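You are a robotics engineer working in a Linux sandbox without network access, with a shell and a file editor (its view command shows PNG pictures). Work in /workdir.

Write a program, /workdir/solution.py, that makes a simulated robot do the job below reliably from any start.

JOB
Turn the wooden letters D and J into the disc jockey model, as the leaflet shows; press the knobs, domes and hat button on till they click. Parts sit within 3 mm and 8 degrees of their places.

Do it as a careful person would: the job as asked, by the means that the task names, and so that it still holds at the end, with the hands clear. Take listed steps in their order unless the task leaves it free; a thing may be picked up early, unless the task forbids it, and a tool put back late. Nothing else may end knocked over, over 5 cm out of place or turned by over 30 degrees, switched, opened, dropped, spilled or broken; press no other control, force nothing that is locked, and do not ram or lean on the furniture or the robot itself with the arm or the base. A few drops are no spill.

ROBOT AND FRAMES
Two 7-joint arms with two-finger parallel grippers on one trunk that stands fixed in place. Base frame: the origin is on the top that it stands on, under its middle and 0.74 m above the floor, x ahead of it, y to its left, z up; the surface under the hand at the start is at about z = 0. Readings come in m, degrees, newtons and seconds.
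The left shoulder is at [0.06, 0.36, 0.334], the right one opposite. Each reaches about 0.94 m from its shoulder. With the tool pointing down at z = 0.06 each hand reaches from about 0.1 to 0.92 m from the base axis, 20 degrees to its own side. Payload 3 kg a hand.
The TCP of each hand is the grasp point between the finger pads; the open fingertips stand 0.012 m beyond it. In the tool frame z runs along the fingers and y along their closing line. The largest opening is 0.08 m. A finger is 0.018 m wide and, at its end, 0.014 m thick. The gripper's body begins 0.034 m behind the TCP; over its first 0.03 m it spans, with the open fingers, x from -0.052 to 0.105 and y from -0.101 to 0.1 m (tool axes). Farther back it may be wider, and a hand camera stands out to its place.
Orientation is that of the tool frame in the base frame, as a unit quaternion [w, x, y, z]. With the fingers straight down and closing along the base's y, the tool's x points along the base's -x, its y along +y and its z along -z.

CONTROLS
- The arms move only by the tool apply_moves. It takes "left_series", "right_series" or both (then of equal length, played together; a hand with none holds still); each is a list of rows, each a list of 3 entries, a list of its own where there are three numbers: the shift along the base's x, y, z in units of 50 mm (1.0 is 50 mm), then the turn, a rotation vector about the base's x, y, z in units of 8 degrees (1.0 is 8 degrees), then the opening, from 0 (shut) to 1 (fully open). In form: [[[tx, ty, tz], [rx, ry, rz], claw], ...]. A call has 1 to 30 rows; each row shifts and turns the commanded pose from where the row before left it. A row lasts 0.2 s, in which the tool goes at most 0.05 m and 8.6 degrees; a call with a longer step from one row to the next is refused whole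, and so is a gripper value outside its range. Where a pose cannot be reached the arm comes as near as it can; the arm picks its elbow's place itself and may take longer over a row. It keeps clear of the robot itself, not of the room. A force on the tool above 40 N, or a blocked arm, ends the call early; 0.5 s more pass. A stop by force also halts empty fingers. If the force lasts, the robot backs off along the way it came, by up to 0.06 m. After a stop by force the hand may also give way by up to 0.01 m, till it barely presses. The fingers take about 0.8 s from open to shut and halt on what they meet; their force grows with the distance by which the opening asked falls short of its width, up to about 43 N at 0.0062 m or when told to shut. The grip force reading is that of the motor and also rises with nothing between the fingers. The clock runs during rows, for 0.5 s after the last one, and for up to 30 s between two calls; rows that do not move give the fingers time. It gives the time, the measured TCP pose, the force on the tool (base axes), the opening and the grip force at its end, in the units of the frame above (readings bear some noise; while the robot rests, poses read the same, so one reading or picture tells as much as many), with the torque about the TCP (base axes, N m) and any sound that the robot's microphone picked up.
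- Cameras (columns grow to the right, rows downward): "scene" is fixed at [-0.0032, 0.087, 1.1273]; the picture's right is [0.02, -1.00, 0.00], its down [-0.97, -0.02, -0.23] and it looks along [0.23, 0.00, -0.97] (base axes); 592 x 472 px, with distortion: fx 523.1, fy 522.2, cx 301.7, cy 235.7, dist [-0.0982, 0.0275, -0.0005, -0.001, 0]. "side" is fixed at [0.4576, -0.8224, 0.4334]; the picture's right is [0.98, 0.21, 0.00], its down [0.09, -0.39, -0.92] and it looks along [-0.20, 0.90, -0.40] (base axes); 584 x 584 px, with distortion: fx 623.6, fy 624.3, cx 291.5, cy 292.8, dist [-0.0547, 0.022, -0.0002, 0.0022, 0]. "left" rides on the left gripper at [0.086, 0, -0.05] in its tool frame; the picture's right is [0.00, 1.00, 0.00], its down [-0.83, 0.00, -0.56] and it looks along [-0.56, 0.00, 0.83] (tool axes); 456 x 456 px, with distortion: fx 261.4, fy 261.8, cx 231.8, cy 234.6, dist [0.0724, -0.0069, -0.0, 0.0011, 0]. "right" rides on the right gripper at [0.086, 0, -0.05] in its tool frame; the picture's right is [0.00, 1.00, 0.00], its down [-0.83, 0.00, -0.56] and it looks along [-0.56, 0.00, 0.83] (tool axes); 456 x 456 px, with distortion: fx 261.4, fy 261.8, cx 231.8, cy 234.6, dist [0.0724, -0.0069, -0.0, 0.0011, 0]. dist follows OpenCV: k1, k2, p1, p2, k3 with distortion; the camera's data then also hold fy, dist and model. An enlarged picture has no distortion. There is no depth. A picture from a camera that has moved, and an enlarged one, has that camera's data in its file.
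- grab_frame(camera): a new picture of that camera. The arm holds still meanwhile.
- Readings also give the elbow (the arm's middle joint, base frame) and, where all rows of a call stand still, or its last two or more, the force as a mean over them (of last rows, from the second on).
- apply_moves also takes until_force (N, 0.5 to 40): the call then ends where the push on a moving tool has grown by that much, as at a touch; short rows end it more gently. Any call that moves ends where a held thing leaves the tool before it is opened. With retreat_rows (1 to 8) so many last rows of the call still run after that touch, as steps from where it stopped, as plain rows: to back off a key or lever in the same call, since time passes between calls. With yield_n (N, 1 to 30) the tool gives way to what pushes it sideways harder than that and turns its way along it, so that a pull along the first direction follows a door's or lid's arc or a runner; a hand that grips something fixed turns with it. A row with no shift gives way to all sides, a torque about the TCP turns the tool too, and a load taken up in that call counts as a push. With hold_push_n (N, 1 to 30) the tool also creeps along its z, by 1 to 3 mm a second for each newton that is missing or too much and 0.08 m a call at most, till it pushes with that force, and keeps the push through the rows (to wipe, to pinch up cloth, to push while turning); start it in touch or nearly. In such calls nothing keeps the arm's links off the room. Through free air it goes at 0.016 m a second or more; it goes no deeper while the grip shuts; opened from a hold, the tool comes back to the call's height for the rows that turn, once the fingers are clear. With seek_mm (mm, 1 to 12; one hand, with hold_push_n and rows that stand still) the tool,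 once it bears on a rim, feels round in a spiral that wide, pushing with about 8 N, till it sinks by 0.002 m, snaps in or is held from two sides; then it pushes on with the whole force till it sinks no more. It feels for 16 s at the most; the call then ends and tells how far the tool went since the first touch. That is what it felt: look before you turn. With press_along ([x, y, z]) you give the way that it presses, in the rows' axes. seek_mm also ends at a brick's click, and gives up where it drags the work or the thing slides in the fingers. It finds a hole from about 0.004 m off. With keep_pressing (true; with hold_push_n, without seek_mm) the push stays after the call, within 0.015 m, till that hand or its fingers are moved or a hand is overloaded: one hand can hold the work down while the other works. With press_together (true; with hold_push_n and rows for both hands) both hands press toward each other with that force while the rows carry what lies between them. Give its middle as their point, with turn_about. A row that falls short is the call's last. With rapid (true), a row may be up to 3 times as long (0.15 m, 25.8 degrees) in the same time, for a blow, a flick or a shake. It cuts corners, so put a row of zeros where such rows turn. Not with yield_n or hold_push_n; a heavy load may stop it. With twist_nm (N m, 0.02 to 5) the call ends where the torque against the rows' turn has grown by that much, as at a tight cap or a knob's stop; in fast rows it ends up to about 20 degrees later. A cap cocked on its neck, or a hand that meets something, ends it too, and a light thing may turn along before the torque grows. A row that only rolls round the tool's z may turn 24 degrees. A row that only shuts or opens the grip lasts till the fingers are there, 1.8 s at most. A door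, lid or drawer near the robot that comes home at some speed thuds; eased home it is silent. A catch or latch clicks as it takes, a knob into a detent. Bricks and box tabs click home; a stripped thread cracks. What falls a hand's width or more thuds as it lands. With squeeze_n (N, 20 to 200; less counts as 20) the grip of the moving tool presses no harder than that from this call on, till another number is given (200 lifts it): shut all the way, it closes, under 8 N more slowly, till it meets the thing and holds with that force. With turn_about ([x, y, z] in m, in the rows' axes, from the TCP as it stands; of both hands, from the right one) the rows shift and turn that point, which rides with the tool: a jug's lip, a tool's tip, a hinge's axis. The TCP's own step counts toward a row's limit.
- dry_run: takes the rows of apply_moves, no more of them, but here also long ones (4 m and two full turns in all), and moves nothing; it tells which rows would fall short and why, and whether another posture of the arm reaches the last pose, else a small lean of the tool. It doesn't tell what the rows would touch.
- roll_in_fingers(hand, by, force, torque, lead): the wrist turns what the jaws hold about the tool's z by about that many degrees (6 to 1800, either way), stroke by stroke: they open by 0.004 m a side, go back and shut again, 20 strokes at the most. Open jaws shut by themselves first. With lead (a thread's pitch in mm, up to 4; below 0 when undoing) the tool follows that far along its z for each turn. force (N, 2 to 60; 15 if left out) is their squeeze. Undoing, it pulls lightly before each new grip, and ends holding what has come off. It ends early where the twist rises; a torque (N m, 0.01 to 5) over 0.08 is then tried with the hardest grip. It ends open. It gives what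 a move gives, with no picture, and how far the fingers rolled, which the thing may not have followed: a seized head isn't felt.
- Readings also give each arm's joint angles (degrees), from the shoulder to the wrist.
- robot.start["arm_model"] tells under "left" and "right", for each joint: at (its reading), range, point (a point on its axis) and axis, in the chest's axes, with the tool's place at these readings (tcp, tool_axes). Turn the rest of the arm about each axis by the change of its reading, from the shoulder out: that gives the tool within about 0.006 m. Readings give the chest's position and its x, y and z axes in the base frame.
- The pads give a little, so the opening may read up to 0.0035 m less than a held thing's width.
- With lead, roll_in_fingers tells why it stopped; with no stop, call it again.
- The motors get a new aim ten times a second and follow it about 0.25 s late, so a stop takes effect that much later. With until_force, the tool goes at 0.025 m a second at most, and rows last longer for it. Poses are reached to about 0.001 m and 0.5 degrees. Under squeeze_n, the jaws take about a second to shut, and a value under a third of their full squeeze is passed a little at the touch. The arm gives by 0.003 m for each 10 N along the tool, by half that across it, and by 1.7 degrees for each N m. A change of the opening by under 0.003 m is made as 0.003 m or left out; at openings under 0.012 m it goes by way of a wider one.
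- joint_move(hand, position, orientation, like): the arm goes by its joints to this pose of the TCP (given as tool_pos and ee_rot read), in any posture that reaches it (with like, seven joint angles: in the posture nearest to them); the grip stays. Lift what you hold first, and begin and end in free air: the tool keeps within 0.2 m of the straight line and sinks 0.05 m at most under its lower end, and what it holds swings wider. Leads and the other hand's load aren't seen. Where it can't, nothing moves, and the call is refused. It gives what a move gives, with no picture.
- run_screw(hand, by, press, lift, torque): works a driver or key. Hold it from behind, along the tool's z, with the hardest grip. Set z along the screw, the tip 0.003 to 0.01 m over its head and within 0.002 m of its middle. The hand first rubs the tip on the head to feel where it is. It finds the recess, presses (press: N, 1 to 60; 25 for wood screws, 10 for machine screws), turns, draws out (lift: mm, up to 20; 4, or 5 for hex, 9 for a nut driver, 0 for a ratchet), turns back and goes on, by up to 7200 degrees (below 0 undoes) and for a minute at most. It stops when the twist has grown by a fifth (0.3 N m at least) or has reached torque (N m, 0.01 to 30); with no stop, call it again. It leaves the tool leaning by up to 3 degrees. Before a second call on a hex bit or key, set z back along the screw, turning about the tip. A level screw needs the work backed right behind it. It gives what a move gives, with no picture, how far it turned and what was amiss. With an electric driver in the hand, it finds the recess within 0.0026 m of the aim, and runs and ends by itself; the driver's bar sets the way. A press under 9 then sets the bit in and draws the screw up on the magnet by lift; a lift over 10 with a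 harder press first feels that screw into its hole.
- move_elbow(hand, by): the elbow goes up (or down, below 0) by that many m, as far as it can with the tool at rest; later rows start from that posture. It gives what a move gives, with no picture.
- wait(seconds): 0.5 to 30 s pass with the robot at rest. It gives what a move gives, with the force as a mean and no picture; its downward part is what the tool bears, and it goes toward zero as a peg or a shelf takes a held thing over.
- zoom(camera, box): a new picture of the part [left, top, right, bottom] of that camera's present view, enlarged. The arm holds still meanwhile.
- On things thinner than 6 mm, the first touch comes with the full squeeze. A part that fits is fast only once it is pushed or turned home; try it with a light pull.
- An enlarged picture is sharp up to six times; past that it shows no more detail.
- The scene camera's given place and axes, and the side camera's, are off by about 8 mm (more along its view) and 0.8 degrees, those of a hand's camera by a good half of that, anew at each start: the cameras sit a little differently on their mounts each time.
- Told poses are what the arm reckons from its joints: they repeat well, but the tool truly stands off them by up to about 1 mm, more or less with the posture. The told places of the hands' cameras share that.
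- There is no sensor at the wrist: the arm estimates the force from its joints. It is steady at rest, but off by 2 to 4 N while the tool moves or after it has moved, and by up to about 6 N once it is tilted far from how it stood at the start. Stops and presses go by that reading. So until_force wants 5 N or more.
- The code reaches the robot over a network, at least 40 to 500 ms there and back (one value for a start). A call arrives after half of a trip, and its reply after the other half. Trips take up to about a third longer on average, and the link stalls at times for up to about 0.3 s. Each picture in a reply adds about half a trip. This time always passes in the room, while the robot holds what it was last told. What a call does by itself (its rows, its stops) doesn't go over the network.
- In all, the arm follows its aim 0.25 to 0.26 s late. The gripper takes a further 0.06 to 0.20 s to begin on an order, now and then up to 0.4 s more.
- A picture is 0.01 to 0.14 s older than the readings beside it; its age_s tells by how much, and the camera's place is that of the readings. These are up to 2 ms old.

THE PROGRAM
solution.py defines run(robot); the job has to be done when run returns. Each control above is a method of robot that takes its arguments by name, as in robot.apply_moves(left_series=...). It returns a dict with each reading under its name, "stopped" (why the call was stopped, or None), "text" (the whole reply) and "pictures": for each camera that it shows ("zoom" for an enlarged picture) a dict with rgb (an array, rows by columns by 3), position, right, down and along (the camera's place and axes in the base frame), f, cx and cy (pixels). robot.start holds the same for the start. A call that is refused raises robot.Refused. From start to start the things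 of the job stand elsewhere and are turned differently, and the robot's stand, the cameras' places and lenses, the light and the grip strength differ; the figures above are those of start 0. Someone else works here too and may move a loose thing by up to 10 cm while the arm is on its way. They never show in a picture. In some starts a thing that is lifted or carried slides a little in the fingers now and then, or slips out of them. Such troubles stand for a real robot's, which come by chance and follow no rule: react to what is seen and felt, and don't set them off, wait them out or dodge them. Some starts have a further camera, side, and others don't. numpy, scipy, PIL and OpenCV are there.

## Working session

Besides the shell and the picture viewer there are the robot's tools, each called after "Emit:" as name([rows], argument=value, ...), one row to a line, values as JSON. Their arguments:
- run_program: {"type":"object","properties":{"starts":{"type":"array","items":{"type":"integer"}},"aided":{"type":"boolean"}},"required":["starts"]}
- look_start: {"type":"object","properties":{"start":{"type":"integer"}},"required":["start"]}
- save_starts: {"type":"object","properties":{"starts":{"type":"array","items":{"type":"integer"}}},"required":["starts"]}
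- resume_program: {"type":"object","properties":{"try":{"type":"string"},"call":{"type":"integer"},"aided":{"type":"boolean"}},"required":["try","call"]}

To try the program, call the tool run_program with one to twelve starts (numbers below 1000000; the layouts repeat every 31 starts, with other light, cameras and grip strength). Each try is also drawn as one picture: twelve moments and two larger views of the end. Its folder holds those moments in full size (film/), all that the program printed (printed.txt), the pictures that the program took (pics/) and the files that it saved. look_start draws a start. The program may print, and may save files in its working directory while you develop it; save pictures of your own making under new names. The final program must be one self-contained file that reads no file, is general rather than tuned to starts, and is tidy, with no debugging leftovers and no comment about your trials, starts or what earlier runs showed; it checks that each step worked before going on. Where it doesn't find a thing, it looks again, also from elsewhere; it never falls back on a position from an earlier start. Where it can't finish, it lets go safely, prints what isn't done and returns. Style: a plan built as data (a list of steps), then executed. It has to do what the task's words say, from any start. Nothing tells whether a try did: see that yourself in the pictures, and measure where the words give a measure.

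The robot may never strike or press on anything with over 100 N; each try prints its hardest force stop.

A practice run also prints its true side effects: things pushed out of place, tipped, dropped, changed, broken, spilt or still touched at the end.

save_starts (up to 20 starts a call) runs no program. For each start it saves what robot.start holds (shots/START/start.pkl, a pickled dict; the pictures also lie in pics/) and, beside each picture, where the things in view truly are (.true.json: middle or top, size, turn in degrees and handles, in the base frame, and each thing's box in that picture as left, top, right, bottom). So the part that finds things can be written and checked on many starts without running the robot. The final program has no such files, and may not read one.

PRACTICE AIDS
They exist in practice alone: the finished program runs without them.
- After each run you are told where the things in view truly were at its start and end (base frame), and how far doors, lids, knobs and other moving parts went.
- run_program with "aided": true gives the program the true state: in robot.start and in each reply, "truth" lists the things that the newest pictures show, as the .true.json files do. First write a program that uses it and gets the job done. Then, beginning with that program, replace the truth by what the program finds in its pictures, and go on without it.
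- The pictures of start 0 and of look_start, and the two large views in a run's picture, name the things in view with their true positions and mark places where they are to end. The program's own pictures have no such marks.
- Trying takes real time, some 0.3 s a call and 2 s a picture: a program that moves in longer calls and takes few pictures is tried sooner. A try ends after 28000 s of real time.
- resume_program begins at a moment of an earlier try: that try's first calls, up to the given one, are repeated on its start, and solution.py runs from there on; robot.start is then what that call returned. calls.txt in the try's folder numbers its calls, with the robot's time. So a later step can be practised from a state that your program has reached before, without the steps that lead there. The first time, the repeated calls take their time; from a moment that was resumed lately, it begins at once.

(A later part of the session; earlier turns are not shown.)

```bash
cd /workdir; cat src/30_arm.py src/35_space.py src/40_edges.py
```

```text
# ----------------------------------------------------------------------------
# Kinematics and the robot's own shape
# ----------------------------------------------------------------------------

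UPPER_ARM, FOREARM, ELBOW_OFFSET, WRIST_OFFSET, TOOL_LENGTH = 0.316, 0.384, 0.0825, 0.088, 0.207
LINKS = [frame(turn(0, twist * DEG), turn(0, twist * DEG) @ [a, 0, d]) for a, d, twist in (
    (0, 0, 0), (0, 0, -90), (0, UPPER_ARM, 90), (ELBOW_OFFSET, 0, 90),
    (-ELBOW_OFFSET, FOREARM, -90), (0, 0, 90), (WRIST_OFFSET, 0, 90))]
TOOL = frame(turn(2, np.pi), [0, 0, TOOL_LENGTH])
CAMERA_MOUNT = frame(turn(1, -34.23 * DEG) @ turn(2, 90 * DEG), [0.0863, 0, -0.0507])

# Balls (link, x, y, z, radius) that cover an arm; link 0 is its foot and link 8 the tool.
BALLS = np.array([
    (0, 0, 0, -0.29, 0.078), (0, -0.075, 0, -0.29, 0.08), (0, 0, 0, -0.21, 0.064),
    (1, 0, 0, -0.16, 0.06), (1, 0, -0.02, -0.1, 0.062), (1, 0, -0.04, -0.04, 0.062), (1, 0, -0.075, 0, 0.06),
    (2, 0, 0, 0.025, 0.06), (2, 0, 0, 0.075, 0.06), (2, 0, -0.06, 0.035, 0.06), (2, 0, -0.115, 0.01, 0.06),
    (2, 0, -0.17, 0, 0.06), (3, 0, 0, -0.1, 0.06), (3, 0.03, 0.015, -0.05, 0.06), (3, 0.08, 0.02, 0, 0.056),
    (3, 0.08, 0.062, 0, 0.056), (4, 0, 0, 0.02, 0.056), (4, 0, 0, 0.062, 0.056), (4, -0.05, 0.045, 0.02, 0.06),
    (4, -0.082, 0.095, 0, 0.06), (5, 0, 0, -0.225, 0.06), (5, 0, 0.03, -0.185, 0.052), (5, 0, 0.07, -0.14, 0.037),
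    (5, 0, 0.085, -0.1, 0.035), (5, 0, 0.09, -0.055, 0.038), (5, 0, 0.08, 0, 0.053), (5, 0, 0.035, 0, 0.053),
    (6, 0, 0, 0.005, 0.053), (6, 0.045, 0.01, 0, 0.05), (6, 0.088, 0.04, 0, 0.05), (6, 0.088, -0.01, 0, 0.05),
    (8, 0, 0, -0.13, 0.05), (8, 0.058, 0, -0.122, 0.032), (8, 0, -0.058, -0.122, 0.032)]
    + [(8, 0, y, -0.08, 0.035) for y in (-0.075, -0.038, 0, 0.038, 0.075)]
    + [(8, 0, y, -0.052, 0.026) for y in (-0.084, -0.056, -0.028, 0, 0.028, 0.056, 0.084)]
    + [(8, 0.093, 0, -0.06, 0.022), (8, 0.05, 0, -0.078, 0.018), (8, -0.038, 0, -0.063, 0.027)])
BALL_LINK, BALL_RADIUS = BALLS[:, 0].astype(int), BALLS[:, 4]
ON_HAND = (BALL_LINK == 8) & (BALLS[:, 3] > -0.1)
ON_SHOULDER = (BALL_LINK < 2) | ((BALL_LINK == 2) & (norm(BALLS[:, 1:4]) < 0.1))
BERTH = np.where(BALL_LINK <= 2, 0.02, 0)  # the controller keeps further off the foot and the shoulder
SELF_PAIRS = (((BALL_LINK[:, None] <= 2) & (BALL_LINK >= 5)) | ((BALL_LINK[:, None] <= 4) & (BALL_LINK == 8))
              | ((BALL_LINK[:, None] == 5) & (BALLS[:, None, 3] < -0.09) & ON_HAND))


class Chain:
    """One seven-joint arm: poses from joint angles, and joint angles from poses."""

    def __init__(self, side, start):
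        model = start['arm_model'][side]
        mirror = -1 if side == 'left' else 1
        self.signs = np.array([mirror, 1, mirror, -1, mirror, -1, mirror]) * DEG
        self.zero = np.array([0, 0, 0, 0, 0, np.pi, 0])
        ends = np.array([self.from_reading(end) for end in np.transpose(model['range'])])
        self.low, self.high = ends.min(0), ends.max(0)
        self.shoulder = np.array(start['chest position']) + model['point'][0]
        self.rest = np.array([0, -0.3, 0, -2.0, 0, 1.7, 0])

    def from_reading(self, degrees):
        return np.asarray(degrees) * self.signs + self.zero

    def to_reading(self, q):
        return ((q - self.zero) / self.signs).tolist()

    def links(self, q):
        """Frames of the foot, the seven links and the tool, stacked on the third axis from the end."""
        q = np.asarray(q)
        out = [np.broadcast_to(frame(pos=self.shoulder), q.shape[:-1] + (4, 4))]
        for i, link in enumerate(LINKS):
            out.append(out[-1] @ link @ frame(turn(2, q[..., i])))
        return np.stack(out + [out[-1] @ TOOL], -3)

    def tool(self, q):
        return self.links(q)[..., 8, :, :]

    @staticmethod
    def balls(links):
        own = links[..., BALL_LINK, :3, :]
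        return np.einsum('...ij,...j->...i', own[..., :3], BALLS[:, 1:4]) + own[..., 3]

    def margin(self, q):
        return np.minimum(q - self.low, self.high - q).min(-1)

    def awkwardness(self, q):
        """Small for a posture with the elbow up and every joint well inside its range."""
        room = np.minimum(q - self.low, self.high - q)
        weights = np.array([0.04, 0.05, 0.3, 0.02, 0.15, 0.03, 0.02])
        stretched = np.maximum(q[..., 3] + 0.9, 0)
        return ((q - self.rest) ** 2 @ weights + 6 * np.sum(np.maximum(0.3 - room, 0) ** 2, -1)
                + 6 * stretched ** 2)

    def solve(self, poses, samples=48):
        """All postures for each pose, with the last joint sampled: (poses, postures, 7) and their validity."""
        q7 = np.linspace(self.low[6], self.high[6], samples + 2)[1:-1]
        flange = (poses @ inverse(TOOL))[:, None]
        rot6 = flange[..., :3, :3] @ turn(2, -q7) @ LINKS[6][:3, :3].T
        to_shoulder = self.shoulder - flange[..., :3, 3] + WRIST_OFFSET * rot6[..., 0]
        vx, vy, vz = np.einsum('...ji,...j->i...', rot6, to_shoulder)
        a, upper, fore = ELBOW_OFFSET, UPPER_ARM, FOREARM
        along, across = upper * fore - a * a, a * (upper + fore)
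        bend = (norm(to_shoulder) ** 2 - 2 * a * a - upper ** 2 - fore ** 2) / (2 * np.hypot(along, across))
        q4 = -np.arctan2(across, along) - np.arccos(np.clip(bend, -1, 1))
        ux = a - a * np.cos(q4) - upper * np.sin(q4)
        swing = (a * np.sin(q4) - upper * np.cos(q4) - fore) / np.maximum(np.hypot(vx, vy), 1e-9)
        found = []
        for branch in (1, -1):
            q6 = (np.arctan2(vx, vy) + branch * np.arccos(np.clip(swing, -1, 1)) + 1) % (2 * np.pi) - 1
            q5 = np.arctan2(vz * np.sign(ux), (np.cos(q6) * vx - np.sin(q6) * vy) * np.sign(ux))
            rot3 = rot6
            for link, angle in ((5, q6), (4, q5), (3, q4)):
                rot3 = rot3 @ turn(2, -angle) @ LINKS[link][:3, :3].T
            for flip in (1, -1):
                found.append(np.stack([
                    np.arctan2(flip * rot3[..., 1, 2], flip * rot3[..., 0, 2]),
                    flip * np.arccos(np.clip(rot3[..., 2, 2], -1, 1)),
                    np.arctan2(flip * rot3[..., 2, 1], -flip * rot3[..., 2, 0]),
                    q4, q5, q6, np.broadcast_to(q7, q4.shape)], -1))
        q = np.concatenate(found, 1)
        return q, np.tile((np.abs(bend) < 1) & (np.abs(swing) < 1), 4) & (self.margin(q) > 1.5 * DEG)

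    def follow(self, q, pose):
        """The postures reached from q by the least joint motion to nearby poses, and whether they get there."""
        q = np.array(q)
        for _ in range(6):
            links = self.links(q)
            tool, axes = links[:, 8], links[:, 1:8, :3, 2]
            jacobian = np.concatenate([np.cross(axes, tool[:, None, :3, 3] - links[:, 1:8, :3, 3]), axes * 0.3], -1)
            miss = np.concatenate([pose[..., :3, 3] - tool[:, :3, 3],
                                   0.3 * vector_of(pose[..., :3, :3] @ np.swapaxes(tool[:, :3, :3], 1, 2))], -1)
            square = np.swapaxes(jacobian, 1, 2) @ jacobian + 1e-5 * np.eye(6)
            q += np.clip((jacobian @ np.linalg.solve(square, miss[..., None]))[..., 0], -0.4, 0.4)
        return q, (norm(miss) < 1 * MM) & (self.margin(q) > 1 * DEG)


# ----------------------------------------------------------------------------
# Free space and routes through it
# ----------------------------------------------------------------------------

MAX_OPENING = 0.08
TRAVEL_HEIGHT = 0.095  # above any loose part, wherever it may have been put
# Boxes (low, high) in the tool frame; those of a finger count y from its pad outward.
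HAND_BOXES = np.array([
    [(-0.02, -0.102, -0.055), (0.02, 0.102, -0.0335)], [(-0.032, -0.104, -0.105), (0.032, 0.104, -0.055)],
    [(0.074, -0.014, -0.08), (0.113, 0.014, -0.046)], [(0.03, -0.007, -0.095), (0.08, 0.007, -0.055)],
    [(-0.053, -0.018, -0.086), (-0.02, 0.018, -0.0435)]])
FINGER_BOXES = np.array([
    [(-0.009, 0, -0.006), (0.009, 0.0145, 0.012)], [(-0.0098, 0, -0.02), (0.0098, 0.0215, -0.006)],
    [(-0.0105, 0, -0.034), (0.0105, 0.0265, -0.02)]])
CORNERS = np.array(list(itertools.product((0, 1), repeat=3)))


def box_corners(boxes):
    return (boxes[:, :1] + CORNERS * (boxes[:, 1:] - boxes[:, :1])).reshape(-1, 3)


HAND_BLOCKS, FINGER_BLOCKS = (Kind(painted('white', *(box_corners(box[None]) / MM for box in boxes)))
                              for boxes in (HAND_BOXES, FINGER_BOXES))


def finger_balls(opening):
    return np.array([(0, s * (opening / 2 + y), z, r) for s in (1, -1)
                     for y, z, r in ((0.007, 0.003, 0.013), (0.013, -0.02, 0.016))])


def load_balls(load):
    cloud = load.cloud
    cells = cloud[np.unique(np.round(cloud / 0.016), axis=0, return_index=True)[1]]
    return np.c_[cells, np.full(len(cells), 0.012)]


def hand_bodies(pose, opening):
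    return [Body(HAND_BLOCKS, pose)] + finger_bodies(FINGER_BLOCKS, pose, opening)


def finger_bodies(kind, pose, opening):
    return [Body(kind, pose @ frame(turn(2, angle)) @ frame(pos=opening / 2 * Y)) for angle in (0, np.pi)]


def hand_distances(points, pose, opening):
    """The least distance from points to the fingers, and to the rest of the hand, exact up to a centimetre."""
    x, y, z = pose[:3, :3].T.astype(np.float32) @ points.T - (pose[:3, 3] @ pose[:3, :3]).astype(np.float32)[:, None]
    y = np.abs(y)
    by_finger = (np.abs(x) < 0.02) & (z < 0.022) & (z > -0.044) & (y < opening / 2 + 0.036)
    by_hand = (z < -0.023) & (z > -0.115) & (x > -0.063) & (x < 0.123) & (y < 0.114)
    return [box_distance(np.c_[x[near], y[near] - inset, z[near]][:, None], boxes[:, 0], boxes[:, 1]).min(initial=0.01)
            for near, inset, boxes in ((by_finger, opening / 2, FINGER_BOXES), (by_hand, 0, HAND_BOXES))]


class Space:
    """What one arm has to keep clear of: bodies, loose points, the table, two walls and the other arm's balls."""

    def __init__(self, bodies, points, corner, other_balls):
        self.bodies, self.corner, self.other_balls = bodies, corner[:2], other_balls
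        self.points = np.vstack([points] + [body.cloud for body in bodies]).astype(np.float32)

    @cached_property
    def tree(self):
        return cKDTree(self.points)

    def bounds_gap(self, points):
        return np.minimum(points[..., 2], (self.corner - points[..., :2]).min(-1))

    def arm_gaps(self, chain, q, extra=None):
        """Gaps of the arm to the room and to the robot; extra balls on the tool bring the hand into the first."""
        links = chain.links(q)
        centres, riders = chain.balls(links), finger_balls(0.04) if extra is None else extra
        balls = np.concatenate([centres, carry(links[:, 8], riders[:, :3])], 1)
        radii = np.r_[BALL_RADIUS, riders[:, 3]]
        i, j = np.nonzero(np.c_[SELF_PAIRS, np.repeat(BALL_LINK[:, None] <= 4, len(riders), 1)])
        own = (norm(balls[:, i] - balls[:, j]) - (BALL_RADIUS + BERTH)[i] - radii[j]).min(-1)
        moving = np.r_[~ON_SHOULDER, np.ones(len(riders), bool)]
        other = self.other_balls
        square = ((balls[:, moving] ** 2).sum(-1)[..., None] + (other[:, :3] ** 2).sum(-1)
                  - 2 * balls[:, moving] @ other[:, :3].T)
        own = np.minimum(own, (np.sqrt(np.maximum(square, 0)) - other[:, 3] - radii[moving, None]).min((1, 2)))
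        if extra is None:
            moving &= np.r_[~ON_HAND, np.zeros(len(riders), bool)]
        near = np.minimum(self.tree.query(balls[:, moving], distance_upper_bound=0.11)[0], self.bounds_gap(balls[:, moving]))
        return (near - radii[moving]).min(-1), own

    def clear_above(self, pose, extra):
        """The pose raised until the hand, with extra balls on it, is in free air."""
        balls, lifts = np.vstack([BALLS[BALL_LINK == 8, 1:], extra]), np.arange(0, 0.2, 0.01)
        centres = carry(pose, balls[:, :3]) + lifts[:, None, None] * UP
        gaps = np.minimum(self.tree.query(centres, distance_upper_bound=0.08)[0], centres[..., 2] - TRAVEL_HEIGHT + 0.015)
        return shifted(pose, lifts[np.argmax(np.minimum((gaps - balls[:, 3]).min(1), 0.015))] * UP)

    def hand_gaps(self, pose, opening):
        """The gaps of the fingers and of the hand's body to the surroundings, exact up to a centimetre."""
        tips = box_corners(FINGER_BOXES) + Y * opening / 2
        tips, hand = carry(pose, np.vstack([tips, tips * [1, -1, 1]])), carry(pose, box_corners(HAND_BOXES))
        gaps = np.minimum([self.bounds_gap(tips).min(), self.bounds_gap(hand).min()],
                          hand_distances(self.points, pose, opening))
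        for body in self.bodies:
            if body.shape.radius > 0.06:
                gaps[0] = min(gaps[0], body.shape.depth(carry(inverse(body.pose), tips)).min())
        return gaps


def travel_of(a, b):
    """Roughly how far, in metres, the arm's far end sweeps between two postures."""
    return np.abs(a - b) @ [0.6, 0.6, 0.45, 0.45, 0.25, 0.25, 0.12]


def find_route(chain, space, start, goal, extra, rng):
    """Postures to pass from start to goal, straight in the joints from each to the next, or None."""
    def lowest(q):
        hand = np.vstack([BALLS[ON_HAND, 1:], extra])
        return (carry(chain.tool(q), hand[:, :3])[..., 2] - hand[:, 3]).min(-1)

    ends = np.array([start, goal])
    end_places = chain.tool(ends)[:, :3, 3]
    end_gaps, end_own = space.arm_gaps(chain, ends, extra)
    end_gaps, least_own = np.minimum(end_gaps, 0.012) - 0.003, min(0.015, end_own.min() - 0.002)
    least_height = min(TRAVEL_HEIGHT, lowest(ends).min()) - 0.01

    def free_share(a, b):
        q = np.linspace(a, b, int(travel_of(a, b) / 0.03) + 3)
        places = chain.tool(q)[:, :3, 3]
        need = np.minimum(0.03, (end_gaps + 0.15 * norm(places[:, None] - end_places)).min(1))
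        room, own = space.arm_gaps(chain, q, extra)
        blocked = np.nonzero((room < need) | (own < least_own) | (lowest(q) < least_height))[0]
        return 1.0 if not len(blocked) else max(0, blocked[0] - 1) / len(q)

    def free(a, b):
        return free_share(a, b) == 1

    def raised():
        for height in (0.05, 0.1, 0.17, 0.25):
            lifted, fine = chain.follow(ends, shifted(chain.tool(ends), height * UP))
            middle = ends.mean(0, keepdims=True)
            middle, middle_fine = chain.follow(middle, shifted(chain.tool(middle), height * UP))
            for vias, usable in ((middle, middle_fine[0]), (lifted[:1], fine[0]), (lifted[1:], fine[1]),
                                 (lifted, fine.all())):
                path = [start, *vias, goal]
                if usable and all(free(a, b) for a, b in zip(path, path[1:])):
                    return path

    def grown():
        trees = [[[start]], [[goal]]]
        for attempt in range(400):
            aim = ends[0] + rng.random() * (ends[1] - ends[0]) if attempt % 3 else chain.rest
            aim = np.clip(aim + rng.normal(0, 0.3 + attempt / 300, 7), chain.low + 0.05, chain.high - 0.05)
            tips = {}
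            for side in (attempt % 2, 1 - attempt % 2):
                branch = min(trees[side], key=lambda b: travel_of(b[-1], aim))
                share = free_share(branch[-1], aim)
                if share == 0:
                    break
                aim = branch[-1] + share * (aim - branch[-1])
                tips[side] = branch + [aim]
                trees[side].append(tips[side])
                if len(tips) == 2 and share == 1:
                    return tips[0] + tips[1][-2::-1]

    path = [start, goal] if free(start, goal) else raised() or grown()
    if path is None:
        return None
    short, i = [start], 0
    while i < len(path) - 1:
        i = next((j for j in range(len(path) - 1, i + 1, -1) if free(path[i], path[j])), i + 1)
        short.append(path[i])
    return [q for a, b in zip(short, short[1:]) for q in gentle_legs(chain, a, b)]


def gentle_legs(chain, a, b):
    """Splits a joint move until the tool neither swings wide of the straight line nor dips."""
    places = chain.tool(np.linspace(a, b, 11))[:, :3, 3]
    if (norm(places - np.linspace(places[0], places[-1], 11)).max() < 0.12
            and places[:, 2].min() > min(places[0, 2], places[-1, 2]) - 0.03):
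        return [b]
    return gentle_legs(chain, a, (a + b) / 2) + gentle_legs(chain, (a + b) / 2, b)


# ----------------------------------------------------------------------------
# Pictures, and fitting shapes to their edges
# ----------------------------------------------------------------------------

class Camera:
    """What has been learnt of a camera: how it truly sits on its mount, how sure that is, and its colour cast."""

    def __init__(self):
        self.correction = np.eye(4)
        self.covariance = np.diag([6 * MM] * 3 + [0.6 * DEG] * 3) ** 2
        self.gain = np.ones(3, np.float32)


class View:
    """A picture without distortion, with the pose of its camera and the robot's bodies that may show in it."""

    def __init__(self, picture, camera, riders=(), balls=np.zeros((0, 4))):
        self.raw, self.camera, self.riders, self.balls = picture['rgb'], camera, list(riders), balls
        self.size = np.array(self.raw.shape[1::-1])
        self.focal = np.array([picture['f'], picture.get('fy', picture['f'])])
        self.middle = np.array([picture['cx'], picture['cy']])
        u, _, vt = np.linalg.svd(np.transpose([picture['right'], picture['down'], picture['along']]))
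        self.told = frame(u @ vt, picture['position'])

    @property
    def pose(self):
        return self.told @ self.camera.correction

    @property
    def tool(self):
        return self.told @ inverse(CAMERA_MOUNT)

    @property
    def rgb(self):
        return self.raw * self.camera.gain

    @property
    def eye(self):
        return self.pose[:3, 3]

    @cached_property
    def labels(self):
        return paint_labels(cv2.GaussianBlur(self.rgb, (0, 0), 0.8), 0.14 * self.focal[0] / self.eye[2])

    @property
    def matrix(self):
        """The 3 x 4 matrix that takes points to pixels times their depth."""
        pose = self.pose
        optics = np.array([[self.focal[0], 0, self.middle[0]], [0, self.focal[1], self.middle[1]], [0, 0, 1]])
        return optics @ pose[:3, :3].T @ np.c_[np.eye(3), -pose[:3, 3]]

    def project(self, points):
        """Pixels and depths of points."""
        matrix, shape = self.matrix, np.shape(points)[:-1]
        scaled = matrix[:, :3] @ np.reshape(points, (-1, 3)).T + matrix[:, 3:]
        return (scaled[:2] / np.maximum(scaled[2], 1e-3)).T.reshape(shape + (2,)), scaled[2].reshape(shape)

    def rays(self, pixels):
        """Rays through pixels, scaled to a depth of one."""
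        back = np.linalg.inv(self.matrix[:, :3])
        return pixels @ back[:, :2].T + back[:, 2]

    def holds(self, pixels, border=0):
        x, y = pixels[..., 0], pixels[..., 1]
        return (np.minimum(x, y) >= border) & (x <= self.size[0] - 1 - border) & (y <= self.size[1] - 1 - border)

    @lru_cache(maxsize=32)
    def blurred(self, blur):
        return cv2.GaussianBlur(self.raw.astype(np.uint16) * 64, (0, 0), blur)

    def sample(self, pixels, blur=0.6):
        flat = np.asarray(pixels, np.float32).reshape(len(pixels), -1, 2)
        levels = cv2.remap(self.blurred(blur), flat, None, cv2.INTER_LINEAR, borderMode=cv2.BORDER_REPLICATE)
        return levels.reshape(pixels.shape[:-1] + (3,)) * (self.camera.gain / 64)


def trace_body(body, eye, rays):
    """Depths at which rays from an eye meet a body, with the normals and colours there (-1 on a miss)."""
    shape, rot = body.shape, body.pose[:3, :3]
    to_centre = body.centre - eye
    near = np.nonzero((to_centre @ to_centre - shape.radius ** 2) * dot(rays, rays) < (rays @ to_centre) ** 2)[0]
    depth, normal, colour = np.full(len(rays), np.inf), np.zeros((len(rays), 3)), np.full(len(rays), -1)
    if len(near):
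        depth[near], plane = shape.trace((eye - body.pose[:3, 3]) @ rot, rays[near] @ rot)
        normal[near] = shape.planes[plane, :3]
        colour[near] = np.where(np.isfinite(depth[near]), shape.colours[shape.plane_piece[plane]], -1)
    return depth, normal, colour


def in_the_way(bodies, eye, rays):
    """Those bodies that a bundle of rays comes near."""
    if not len(rays) or not bodies:
        return []
    middle = unit(rays.mean(0))
    width = np.arccos(min(1, (unit(rays) @ middle).min()))
    centres, radii = np.array([body.centre for body in bodies]) - eye, np.array([body.shape.radius for body in bodies])
    near = (angle_between(centres, middle) < width + np.arcsin(np.minimum(1, radii / norm(centres)))) | (radii > norm(centres))
    return list(itertools.compress(bodies, near))


def nearest_depth(bodies, eye, rays):
    depths = [trace_body(body, eye, rays)[0] for body in in_the_way(bodies, eye, rays)]
    return np.min([np.full(len(rays), np.inf)] + depths, 0)


@dataclass
class Edges:
    """Samples of the edges that a shape shows in one view."""
    ends: np.ndarray      # the two corners that each lies between
    share: np.ndarray     # how far from the first to the second
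    across: np.ndarray    # unit normal in the picture
    sides: np.ndarray     # colours behind and ahead along that normal, -1 for the background
    length: np.ndarray    # the pixels of edge that each stands for

    def points(self, shape):
        a, b = shape.corners[self.ends[:, 0]], shape.corners[self.ends[:, 1]]
        return a + self.share[:, None] * (b - a)

    @property
    def weight(self):
        """Borders of a colour count fully; creases, and wood against the wooden table, show less surely."""
        faint = (self.sides < 0) | (self.sides == WOOD)
        return np.where((self.sides[:, 0] == self.sides[:, 1]) | faint.all(1), 0.45, 1.0)

    def only(self, keep):
        return Edges(*(column[keep] for column in vars(self).values()))


def visible_edges(view, body, others, count):
    """Up to count samples of the outline, creases and colour borders that no other body hides."""
    shape, pose = body.shape, body.pose
    eye = carry(inverse(pose), view.eye)
    facing = np.einsum('ekj,ej->ek', shape.edge_normals, eye - shape.corners[shape.edge_ends[:, 0]]) > 0
    ends = shape.edge_ends[(facing[:, 0] != facing[:, 1]) | (shape.sharp & facing[:, 0])]
    pixels = view.project(carry(pose, shape.corners))[0]
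    run = pixels[ends[:, 1]] - pixels[ends[:, 0]]
    length = np.minimum(norm(run), 400)
    total = np.cumsum(length) + 1e-9
    spacing = max(total[-1] / count, 2.5)
    marks = (np.arange(count) + 0.5) * spacing
    marks = marks[marks < total[-1]]
    which = np.searchsorted(total, marks)
    edges = Edges(ends[which], 1 - (total[which] - marks) / length[which], unit(run[which]) @ [[0, 1], [-1, 0]],
                  np.zeros((len(which), 2), int), np.full(len(which), spacing))
    pixels, depth = view.project(carry(pose, edges.points(shape)))
    inside = view.holds(pixels, 4) & (depth > 0.02)
    edges, pixels, depth = edges.only(inside), pixels[inside], depth[inside]
    beside = np.concatenate([pixels + side * 0.8 * edges.across for side in (-1, 1, 0)])
    met, normal, colour = (a.reshape(3, len(pixels), *a.shape[1:])
                           for a in trace_body(body, view.eye, view.rays(beside)))
    met = np.minimum(met, 9)
    stands_out = ((colour[0] != colour[1]) | (dot(normal[0], normal[1]) < np.cos(CREASE))
                  | (np.abs(met[0] - met[1]) > 6 * MM))
    edges.sides = colour[:2].T
    seen = stands_out & (met[2] > depth - 0.4 * MM) & (np.maximum(colour[0], colour[1]) >= 0)
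    edges, pixels, depth = edges.only(seen), pixels[seen], depth[seen]
    beside = np.concatenate([pixels + side * 4 * edges.across for side in (-1, 1)])
    hidden = nearest_depth(list(others) + view.riders, view.eye, view.rays(beside)).reshape(2, -1).min(0)
    return edges.only(hidden > depth - 3 * MM)


def match_edges(view, edges, pixels, reach):
    """For each sample, how far along its normal the picture shows the edge, and how clearly (0 to 1)."""
    step = max(1, int(round(reach / 9)))
    half = int(np.ceil(reach / step)) + 3
    offsets = np.arange(-half, half + 1) * step
    line = pixels[:, None] + offsets[:, None] * edges.across[:, None]
    along = (edges.across @ [[0, -1], [1, 0]])[:, None] * (step + 0.5)
    rgb = sum(view.sample(line + k * along, 0.6 * step) for k in (-1, 0, 1)) / 3
    logs = np.log(rgb + 14)
    change = logs[:, 2:] - logs[:, :-2]
    brightness = change @ np.float32([1, 1, 1]) / 3
    contrast = np.hypot(brightness, 1.5 * norm(change - brightness[..., None]))
    behind, ahead = edges.sides[:, :1], edges.sides[:, 1:]
    hsv = shades(rgb)
    like_behind, like_ahead = (likeness(hsv, np.where(a < 0, b, a), 2.0) for a, b in ((behind, ahead), (ahead, behind)))
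    like_behind, like_ahead = like_behind[:, :-4], like_ahead[:, 4:]
    fits = ((0.12 + np.where(behind < 0, 1 - 0.7 * like_behind, like_behind))
            * (0.12 + np.where(ahead < 0, 1 - 0.7 * like_ahead, like_ahead)))
    strength = contrast[:, 1:-1]
    peak = (strength >= contrast[:, :-2]) & (strength >= contrast[:, 2:])
    clarity = peak * strength ** 2 / (strength ** 2 + 0.07 ** 2) * np.minimum(1, 1.5 * np.sqrt(fits))
    best = np.argmax(clarity * np.sqrt(fits * strength) * np.exp(-(offsets[2:-2] / reach) ** 2), 1)
    rows = np.arange(len(pixels))
    window = rgb[rows[:, None], best[:, None] + np.arange(5)]
    level = np.einsum('nkc,nc->nk', window, window[:, 3] - window[:, 1])
    before, middle, after = (level[:, 2:] - level[:, :-2]).T
    nudge = np.clip((after - before) / np.maximum(2 * (2 * middle - before - after), 1e-6), -0.8, 0.8)
    return offsets[best + 2] + nudge * step, clarity[rows, best]


def motion_jacobian(view, points, across, pivot):
    """Pixels along the normals for each small shift and turn of points about a pivot."""
    local = (points - view.eye) @ view.pose[:3, :3]
    scaled = across * view.focal / local[..., 2:]
    by_shift = np.concatenate([scaled, -dot(scaled, local[..., :2])[..., None] / local[..., 2:]], -1)
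    by_shift = by_shift @ view.pose[:3, :3].T
    return np.concatenate([by_shift, np.cross(points - pivot, by_shift)], -1)


def nudged(pose, motion, pivot):
    """A pose after a shift and a turn about a pivot."""
    rot = rot_of(motion[..., 3:])
    return frame(rot, pivot + motion[..., :3] - (rot @ pivot[..., None])[..., 0]) @ pose
```

```bash
cd /workdir; cat src/45_fit.py src/55_room.py src/57_hull.py src/58_search.py
```

```text
def spread(shift, angle, axes=np.eye(4)):
    """A covariance of small motions, from the likely shift in mm and turn in degrees (one value, or one per axis)."""
    root = np.kron(np.eye(2), axes[:3, :3]) * np.r_[np.broadcast_to(shift, 3) * MM, np.broadcast_to(angle, 3) * DEG]
    return root @ root.T


LOOSE = spread(15, 20)
FINE_REACHES = (1.5, 0.8, 0.4)
WIDE_REACHES = (5, 3) + FINE_REACHES


@dataclass
class Fit:
    motion: np.ndarray      # takes the bodies from where they were thought to be to where they show
    covariance: np.ndarray
    support: np.ndarray     # per view, the millimetres of edge that were found and that were sought
    lesson: tuple           # the camera's correction and its covariance after this fit

    @property
    def share(self):
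        return self.support[:, 0].sum() / max(self.support[:, 1].sum(), 1e-6)

    @property
    def last_share(self):
        return self.support[-1, 0] / max(self.support[-1, 1], 1e-6)

    @property
    def evidence(self):
        found, sought = self.support.sum(0)
        return found - 0.8 * (sought - found)


def fit_edges(sightings, others=(), prior=LOOSE, reaches=WIDE_REACHES, count=160, wobble=0.3, blur=0.06, learn=False,
              pivot=None):
    """Moves rigid groups of bodies, one group for each view, all by one motion until their edges match the pictures.

    Each view may be off by a wobble of its own, and each edge by a blur (in mm, like the reaches of the search).
    With learn, the mount of the camera that took all the views is estimated along with it.
    """
    camera = sightings[0][0].camera
    correction = camera.correction
    pivot = sightings[0][1][0].centre if pivot is None else pivot
    size = 12 + 3 * len(sightings)
    stiffness = np.diag(np.full(size, (wobble * MM) ** -2))
    stiffness[:6, :6] = np.linalg.inv(prior)
    stiffness[6:12, 6:12] = np.linalg.inv(camera.covariance)
    state = np.zeros(size)
    for reach in reaches:
        motion = nudged(np.eye(4), state[:6], pivot)
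        rows, support = [], np.zeros((len(sightings), 2))
        for index, (view, bodies) in enumerate(sightings):
            own = slice(12 + 3 * index, 15 + 3 * index)
            group = [body.moved(shifted(motion, state[own])) for body in bodies]
            found = [(body, visible_edges(view, body, [b for b in group if b is not body] + list(others), count))
                     for body in group]
            edges = Edges(*(np.concatenate([getattr(e, name) for _, e in found]) for name in vars(found[0][1])))
            if len(edges.share) < 4:
                continue
            points = np.vstack([carry(body.pose, e.points(body.shape)) for body, e in found])
            pixels, depth = view.project(points)
            scale = view.focal[0] * MM / np.median(depth)
            offsets, clarity = match_edges(view, edges, pixels, max(2.5, reach * scale))
            jacobian = np.zeros((len(points), size))
            jacobian[:, :6] = motion_jacobian(view, points, edges.across, pivot + state[:3])
            jacobian[:, own] = jacobian[:, :3]
            if learn:
                by_eye = -motion_jacobian(view, points, edges.across, view.eye)
                jacobian[:, 6:12] = (by_eye.reshape(-1, 3) @ view.pose[:3, :3]).reshape(-1, 6)
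            noise = max(0.7, max(blur, reach / 4) * scale)
            rows.append((jacobian / noise, (offsets + jacobian @ state) / noise,
                         clarity * edges.weight * min(1, 30 / len(points))))
            close = np.abs(offsets) < max(1.5, 0.3 * scale)
            worth = edges.weight * edges.length / scale
            support[index] = worth @ (close * np.minimum(1, 2 * clarity)), worth.sum()
        information = stiffness
        if rows:
            jacobian, wanted, weight = map(np.concatenate, zip(*rows))
            for width, power in ((3, 1), (2, 1), (1.5, 1), (1.5, 2), (1.5, 2)):
                trust = weight / (1 + ((wanted - jacobian @ state) / width) ** 2) ** power
                information = stiffness + jacobian.T @ (jacobian * trust[:, None])
                state = np.linalg.solve(information, jacobian.T @ (trust * wanted))
        camera.correction = correction @ frame(rot_of(state[9:12]), state[6:9])
    covariance = np.linalg.inv(information)
    lesson, camera.correction = (camera.correction, covariance[6:12, 6:12]), correction
    return Fit(nudged(np.eye(4), state[:6], pivot), covariance[:6, :6], support, lesson)

# ----------------------------------------------------------------------------
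# The room
# ----------------------------------------------------------------------------

TABLE = np.array([0.8, 1.4])
TRUNK = Kind(painted('black', lathe([(50, 0), (50, 80)]), block((-100, 75), (-30, 30), (80, 108)),
                     *limb([(0, 0, 100), (-200, 0, 900)], 24)))
FOOT = Kind(painted('white', lathe([(74, 0), (74, 15), (60, 130)]), np.vstack([block((-155, -10), (-98, 98), (0, 18)), slab(90, 130, (0, 18))])))
LEAFLET = Kind(painted('white', block((0, 200), (-210, 210), (0, 4)), prism([(0, 4), (5, 4), (165, 259), (161, 262)], 420),
                       prism([(130, 200), (180, 4), (190, 4), (136, 208)], 330)))
LEAFLET_FROM_CORNER = np.array([-0.211, -0.7, 0])
BOARD = Kind(painted('wood', slab(270, 240, (0, 6))))
PEG_BOARD = Kind(BOARD.pieces + painted('wood', *(slab(width, depth, (6, top)) + (x, y, 0) for x, y, width, depth, top in (
    (92, -42, 16, 16, 72), (92, -42, 8, 8, 80), (92, 79, 8, 14, 16), (-25, 89, 7, 7, 16), (-62, -96, 7, 7, 16)))))
MAP_STEP = 0.003


def warmth(rgb):
    return np.log((rgb[..., 0] + 8) / (rgb[..., 2] + 8))


def find_corner(views, guess=(0.72, 0.75), reach=(0.22, 0.35)):
    """The table's far left corner, from where its warm wood gives way to the pale walls and the leaflet."""
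    pairs = []
    for step in (0.012, 0.025):
        pairs += [((-step, y, 0), (step, y, 0)) for y in np.arange(-1.38, 0, 0.03) if abs(y + 0.7) > 0.3]
        pairs += [((x, -step, 0), (x, step, 0)) for x in np.arange(-0.7, 0, 0.03)]
        slope = np.array([0.16, 0, 0.26])
        pairs += [LEAFLET_FROM_CORNER + y * Y + [-step * X, step / 2 * unit(slope)] for y in np.arange(-0.2, 0.21, 0.02)]
        pairs += [LEAFLET_FROM_CORNER + share * slope + np.outer([0.21 + step, 0.21 - step / 2], side * Y)
                  for share in np.arange(0.03, 0.5, 0.05) for side in (1, -1)]
    pairs = np.array(pairs)
    corners = np.array(list(itertools.product(*(np.arange(a - b, a + b, 0.006) for a, b in zip(guess, reach)), [0])))
    score = np.zeros(len(corners))
    for view in views:
        for chunk in np.array_split(np.arange(len(corners)), len(corners) // 300 + 1):
            pixels, depth = view.project(corners[chunk, None, None] + pairs)
            warm = warmth(view.sample(pixels, 1.5))
            seen = (view.holds(pixels) & (depth > 0.1)).all(-1)
            score[chunk] += (seen * np.clip(warm[..., 0] - warm[..., 1] - 0.03, -0.15, 0.15)).sum(-1)
    return corners[score.argmax()]


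def warmth_slopes(views, origin, size):
    """How the wood's warmth changes along x and y on a level map, averaged over the views."""
    to_world = np.array([[0, MAP_STEP, origin[0]], [MAP_STEP, 0, origin[1]], [0, 0, origin[2]], [0, 0, 1]])
    total, count = np.zeros((2, size, size), np.float32), np.full((size, size), 0.3, np.float32)
    for view in views:
        warm, wood = (cv2.warpPerspective(np.float32(layer), view.matrix @ to_world, (size, size),
                                          flags=cv2.INTER_LINEAR | cv2.WARP_INVERSE_MAP)
                      for layer in (cv2.GaussianBlur(warmth(view.rgb), (0, 0), 1.5), view.labels == WOOD))
        seen = cv2.erode(wood, np.ones((4, 4))) > 0.5
        total += np.clip(np.gradient(warm), -0.04, 0.04) * seen
        count += seen
    return cv2.GaussianBlur(np.dstack(total / count), (0, 0), 0.8)


def find_slab(views, kind, middle, reach, yaws, taken=()):
    """The best place near a middle for a wooden slab, darker than the table, that doesn't lie across those taken."""
    half = kind.shape.corners[:8].max(0)
    size = int(2 * (reach + 0.16) / MAP_STEP)
    origin = np.r_[middle[:2] - size * MAP_STEP / 2, half[2]]
    slopes = warmth_slopes(views, origin, size)
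    points = origin + MAP_STEP * np.dstack([*np.indices((size, size)), np.zeros((size, size))])
    sides = np.round(half[:2] / MAP_STEP).astype(int)
    free = (norm(points[..., :2] - middle[:2]) < reach) & (np.abs(points[..., 0] - middle[0]) < 0.25)
    for body in taken:
        local = carry(inverse(body.pose), points)[..., :2]
        free &= box_distance(local, body.shape.low[:2], body.shape.high[:2]) > 0.8 * half[:2].min()
    layers, best = np.float32(np.dstack([slopes, free])), (-1, None)
    for yaw in yaws:
        warp = cv2.getRotationMatrix2D((size / 2, size / 2), -yaw, 1)
        turned, rot, score = cv2.warpAffine(layers, warp, free.shape), turn(2, yaw * DEG), 0
        for axis in (0, 1):
            rise = ndimage.uniform_filter1d(turned[..., :2] @ np.float32(rot[:2, axis]), 2 * sides[1 - axis], 1 - axis)
            score += sum(np.sqrt(np.maximum(side * np.roll(rise, side * sides[axis], axis), 0)) for side in (1, -1))
        spot = np.unravel_index(np.argmax(score * (turned[..., 2] == 1)), score.shape)
        if score[spot] > best[0]:
            place = middle * [1, 1, 0] + rot[:, :2] @ (np.array(spot) - size / 2) * MAP_STEP
            best = (score[spot], frame(rot, place))
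    return Body(kind, best[1])

# ----------------------------------------------------------------------------
# Finding painted things
# ----------------------------------------------------------------------------

class Sight:
    """A view read for paints, with what is known already screened out."""
    STRIDE = 4

    def __init__(self, view, bodies, corner):
        self.view = view
        columns, rows = (np.arange(0, size, self.STRIDE) + 1.5 for size in view.size)
        rays = view.rays(np.stack(np.meshgrid(columns, rows), -1).reshape(-1, 2))
        cover, colour = np.full(len(rays), np.inf), np.full(len(rays), UNSEEN)
        for body in in_the_way(bodies + view.riders, view.eye, rays):
            depth, _, colours = trace_body(body, view.eye, rays)
            colour = np.where(depth < cover, colours if body.kind.pinches or body.kind.colour == WOOD else BACKDROP, colour)
            cover = np.minimum(cover, depth)
        centres, radii = np.float32(view.balls[:, :3] - view.eye), np.float32(view.balls[:, 3:])
        along = centres @ np.float32(unit(rays)).T
        hit = along > np.sqrt(np.maximum(dot(centres, centres)[:, None] - (radii + 0.012) ** 2, 0))
        arm = np.where(hit, along - radii / 2, np.inf).min(0, initial=np.inf) / norm(rays)
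        colour[arm < cover], cover = BACKDROP, np.minimum(cover, arm)
        ground = corner - view.eye + rays * view.eye[2] / np.minimum(rays[:, 2:], -1e-3)
        colour[np.isinf(cover) & np.any((ground[:, :2] < 0.005) | (ground[:, :2] > TABLE - 0.005), 1)] = BACKDROP
        self.cover = ndimage.minimum_filter(np.float32(cover).reshape(len(rows), -1), 3)
        colour = ndimage.minimum_filter(np.uint8(colour).reshape(len(rows), -1), 3)
        colour = colour.repeat(self.STRIDE, 0).repeat(self.STRIDE, 1)[:view.size[1], :view.size[0]]
        self.labels = view.labels.copy()
        self.labels[(view.labels == colour) & (colour != WOOD)] = UNSEEN
        self.labels[(colour == BACKDROP) & np.isin(view.labels, (WHITE, BLACK))] = BACKDROP

    def labels_at(self, points):
        pixels, depth = self.view.project(points)
        inside = self.view.holds(pixels) & (depth > 0.03)
        x, y = np.round(pixels[inside]).astype(int).T
        labels = np.full(len(points), UNSEEN)
        labels[inside] = np.where(depth[inside] < self.cover[y // self.STRIDE, x // self.STRIDE], self.labels[y, x], UNSEEN)
        return labels


@dataclass(eq=False)
class Blob:
    """A lump of space that shows one paint from every side."""
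    colour: int
    points: np.ndarray
    volume: float

    @property
    def centre(self):
        return self.points.mean(0)

    def may_be(self, kind):
        if self.colour == COLOUR_INDEX.get(kind.label):
            return 0.03 < self.volume / kind.volume < 1
        return kind.colour == self.colour and 0.2 < self.volume / kind.volume < 15


def solid_paints(sights, points):
    """For each point of a box-shaped grid, the paint that the views agree on; wood where they don't."""
    votes = np.zeros((UNSEEN + 1, len(points)), np.uint8)
    ends = box_corners(points[None, [0, -1]])
    for sight in sights:
        pixels, depth = sight.view.project(ends)
        if depth.min() < 0.03 or np.all((pixels.max(0) > 0) & (pixels.min(0) < sight.view.size)):
            alive = np.nonzero(votes[WOOD] < 3)[0]
            votes[sight.labels_at(points[alive]), alive] += 1
    paint, count = votes[:WOOD].argmax(0), votes[:WOOD].max(0)
    against = votes[WOOD] + votes[BACKDROP] * (paint < WHITE)
    return np.uint8(np.where((count >= 2) & (against <= count // 3) & (2 * count >= votes[:WOOD].sum(0)), paint, WOOD))


def find_blobs(sights, low, high, step):
    origin = np.asarray(low) + step / 2
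    paints = np.full(np.ceil((high - origin) / step).astype(int), WOOD, np.uint8)
    for i, j in itertools.product(range(0, paints.shape[0], 40), range(0, paints.shape[1], 40)):
        tile = paints[i:i + 40, j:j + 40]
        tile.flat = solid_paints(sights, origin + step * (np.argwhere(tile == WOOD) + (i, j, 0)))
    blobs = []
    for colour in np.unique(paints[paints != WOOD]):
        lumps = ndimage.label(paints == colour, np.ones((3, 3, 3)))[0]
        for index, box in enumerate(ndimage.find_objects(lumps), 1):
            cells = np.argwhere(lumps[box] == index) + [side.start for side in box]
            blobs.append(Blob(int(colour), origin + step * cells, len(cells) * step ** 3))
    return sorted(blobs, key=lambda blob: -blob.volume)


def spread_out(points, count):
    """Indices of points that lie as far apart as may be."""
    chosen, distance = [0], norm(points - points[0])
    for _ in range(min(count, len(points)) - 1):
        chosen.append(distance.argmax())
        distance = np.minimum(distance, norm(points - points[chosen[-1]]))
    return np.array(chosen)


class Outline:
    """A blob's paint in one view: samples of its border, and for each pixel the way to where the paint may be."""

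    def __init__(self, sight, blob):
        self.view = view = sight.view
        pixels, depth = view.project(blob.points)
        self.scale = view.focal[0] * MM / max(depth.mean(), 0.03)
        self.step = max(1.0, 0.6 * self.scale)
        self.origin = pixels.min(0) - 40 * self.scale
        shape = np.minimum((pixels.max(0) + 40 * self.scale - self.origin) / self.step, 500).astype(int)
        grid = self.origin + self.step * np.stack(np.indices(shape), -1)
        labels = sight.labels_at(view.eye + view.rays(grid.reshape(-1, 2)) * depth.mean()).reshape(shape)
        lumps = ndimage.label(ndimage.binary_opening(labels == blob.colour))[0]
        touched = lumps[self.cells(pixels)]
        own = np.isin(lumps, touched[touched > 0])
        border = grid[own & ~ndimage.binary_erosion(own)]
        self.border = border[spread_out(border, 36)] if len(border) > 12 else None
        self.border_terms = None if self.border is None else np.float32(np.c_[-2 * self.border, np.ones(len(self.border))])
        barred = (labels == WOOD) | ((labels == BACKDROP) & (blob.colour < WHITE))
        nearest = ndimage.distance_transform_edt(barred, return_distances=False, return_indices=True)
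        self.pull = np.moveaxis(nearest - np.indices(shape), 0, -1) * self.step
        self.shape = shape

    def cells(self, pixels):
        return tuple(np.moveaxis(np.round((pixels - self.origin) / self.step).astype(int), -1, 0))

    def misses(self, points):
        """For sets of model points: those that should move in the picture, and by how many pixels."""
        pixels = self.view.project(points)[0]
        outside = self.pull[self.cells(np.clip(pixels[:, :40], self.origin, self.origin + (self.shape - 1) * self.step))]
        nearest = np.argmin(self.border_terms @ np.float32([*np.moveaxis(pixels, -1, 0), dot(pixels, pixels)]).swapaxes(0, 1), -1)
        uncovered = self.border - np.take_along_axis(pixels, nearest[..., None], 1)
        return (np.concatenate([points[:, :40], np.take_along_axis(points, nearest[..., None], 1)], 1),
                np.concatenate([outside, uncovered], 1))


def guess_poses(kind, blob, outlines, count, rng):
    """Unlike poses in which a kind's paint fills the outlines, the likeliest first."""
    points, _, colours = kind.shape.skin
    paint = points[colours == blob.colour]
    paint, hull = paint[spread_out(paint, 120)], points[spread_out(points, 30)]
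    ups = [up for up in itertools.product((0, 1, -1), repeat=3) if 0 < np.abs(up).sum() < 3]
    rots = np.concatenate([turn(2, np.arange(12) * 30 * DEG) @ rot_onto(up, UP) for up in ups])
    places = np.vstack([np.tile(blob.centre, (len(rots), 1)), rng.choice(blob.points, len(rots))])
    rots = np.concatenate([rots, rots])
    poses = frame(rots, places - rots @ paint.mean(0))
    for width, keep in ((12, 432), (8, 300), (6, 200), (4, 150), (3, 120), (3, 100), (2, 80), (2, 80), (2, 80)):
        centres, cloud = carry(poses, paint.mean(0)), carry(poses, paint)
        square = np.diag([1 / (20 * MM)] * 3 + [1 / (25 * DEG)] * 3) ** 2 * 4
        slope, cost = 0, 0
        for outline in outlines:
            moving, offsets = outline.misses(cloud)
            size = norm(offsets) / outline.scale
            jacobian = motion_jacobian(outline.view, moving, unit(offsets), centres[:, None]) / outline.scale
            weighted = np.swapaxes(jacobian, 1, 2) / (width ** 2 + size ** 2)[:, None]
            square, slope = square + weighted @ jacobian, slope + weighted @ size[..., None]
            cost += np.log1p((size / width) ** 2).mean(-1) / len(outlines)
        poses = nudged(poses, 1.3 * np.linalg.solve(square, slope)[..., 0], centres)
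        lowest = carry(poses, hull)[..., 2].min(-1)
        cost += np.log1p((np.minimum(lowest + 2 * MM, 0) / (8 * MM)) ** 2)
        order = np.argsort(cost)[:keep]
        poses, cost = poses[order], cost[order]
    chosen = []
    for pose in poses[cost < cost[0] + 0.35]:
        if not any(alike(kind, pose, other, 4 * MM, 25 * DEG) for other in chosen):
            chosen.append(pose)
    return chosen[:count]


def alike(kind, a, b, distance, angle):
    shift, turned = gap(a @ kind.symmetries, b)
    return norm(carry(a, kind.shape.centre) - carry(b, kind.shape.centre)) < distance and turned.min() < angle


def colour_match(body, sights):
    """How well the pictures show the body's colours where they should, from 0 to 1; its small marks count, too."""
    points, normals, colours = body.shape.skin
    points, normals = carry(body.pose, points), normals @ body.pose[:3, :3].T
    likes, which = [np.zeros(0)], [np.zeros(0, int)]
    for sight in sights:
        rays = points - sight.view.eye
        seen = (dot(unit(rays), normals) < -0.25) & (colours != HOLE) & (sight.labels_at(points) != UNSEEN)
        seen[seen] = trace_body(body, sight.view.eye, rays[seen])[0] > 0.998
        if seen.any():
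            rgb = sight.view.sample(sight.view.project(points[seen])[0][:, None])[:, 0]
            likes.append(likeness(shades(rgb), colours[seen], 1.5))
            which.append(colours[seen])
    likes, which = np.concatenate(likes), np.concatenate(which)
    weights = np.bincount(which)[which] ** -0.5
    return likes @ weights / max(weights.sum(), 1e-6)


@dataclass
class Finding:
    body: Body
    fit: Fit
    colour: float

    @property
    def evidence(self):
        return self.fit.evidence * self.colour


def search(kinds, blob, sights, known, rng):
    """The ways in which any of the kinds may lie in a blob, the best first."""
    outlines = [outline for outline in (Outline(sight, blob) for sight in sights) if outline.border is not None]
    if len(outlines) < 2:
        return []

    def tried(body):
        fit = fit_edges([(sight.view, [body]) for sight in sights], known, spread(4, 12), (4, 2.5, 1.5, 0.8), 100, 0.6)
        return Finding(body.moved(fit.motion), fit, colour_match(body.moved(fit.motion), sights))

    findings = [tried(Body(kind, pose)) for kind in kinds for pose in guess_poses(kind, blob, outlines, 24, rng)]
    for _ in range(3):
        findings.sort(key=lambda finding: -finding.evidence)
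        if findings[0].fit.share < 0.8:
            for body in [finding.body for finding in findings[:4]] * 3:
                motion = rng.normal(0, [1.5 * MM] * 3 + [12 * DEG] * 3)
                findings.append(tried(body.moved(nudged(np.eye(4), motion, blob.centre))))
    return sorted(findings, key=lambda finding: -finding.evidence)


def beyond_doubt(findings):
    """Whether the best finding fits well and has no rival."""
    best = findings[0]
    rivals = [other.evidence for other in findings if other.body.kind is not best.body.kind
              or not alike(best.body.kind, other.body.pose, best.body.pose, 5 * MM, 25 * DEG)]
    return (best.fit.share > 0.75 and best.colour > 0.6 and len(best.fit.support) > 2
            and max(rivals, default=0) < 0.8 * best.evidence)
```

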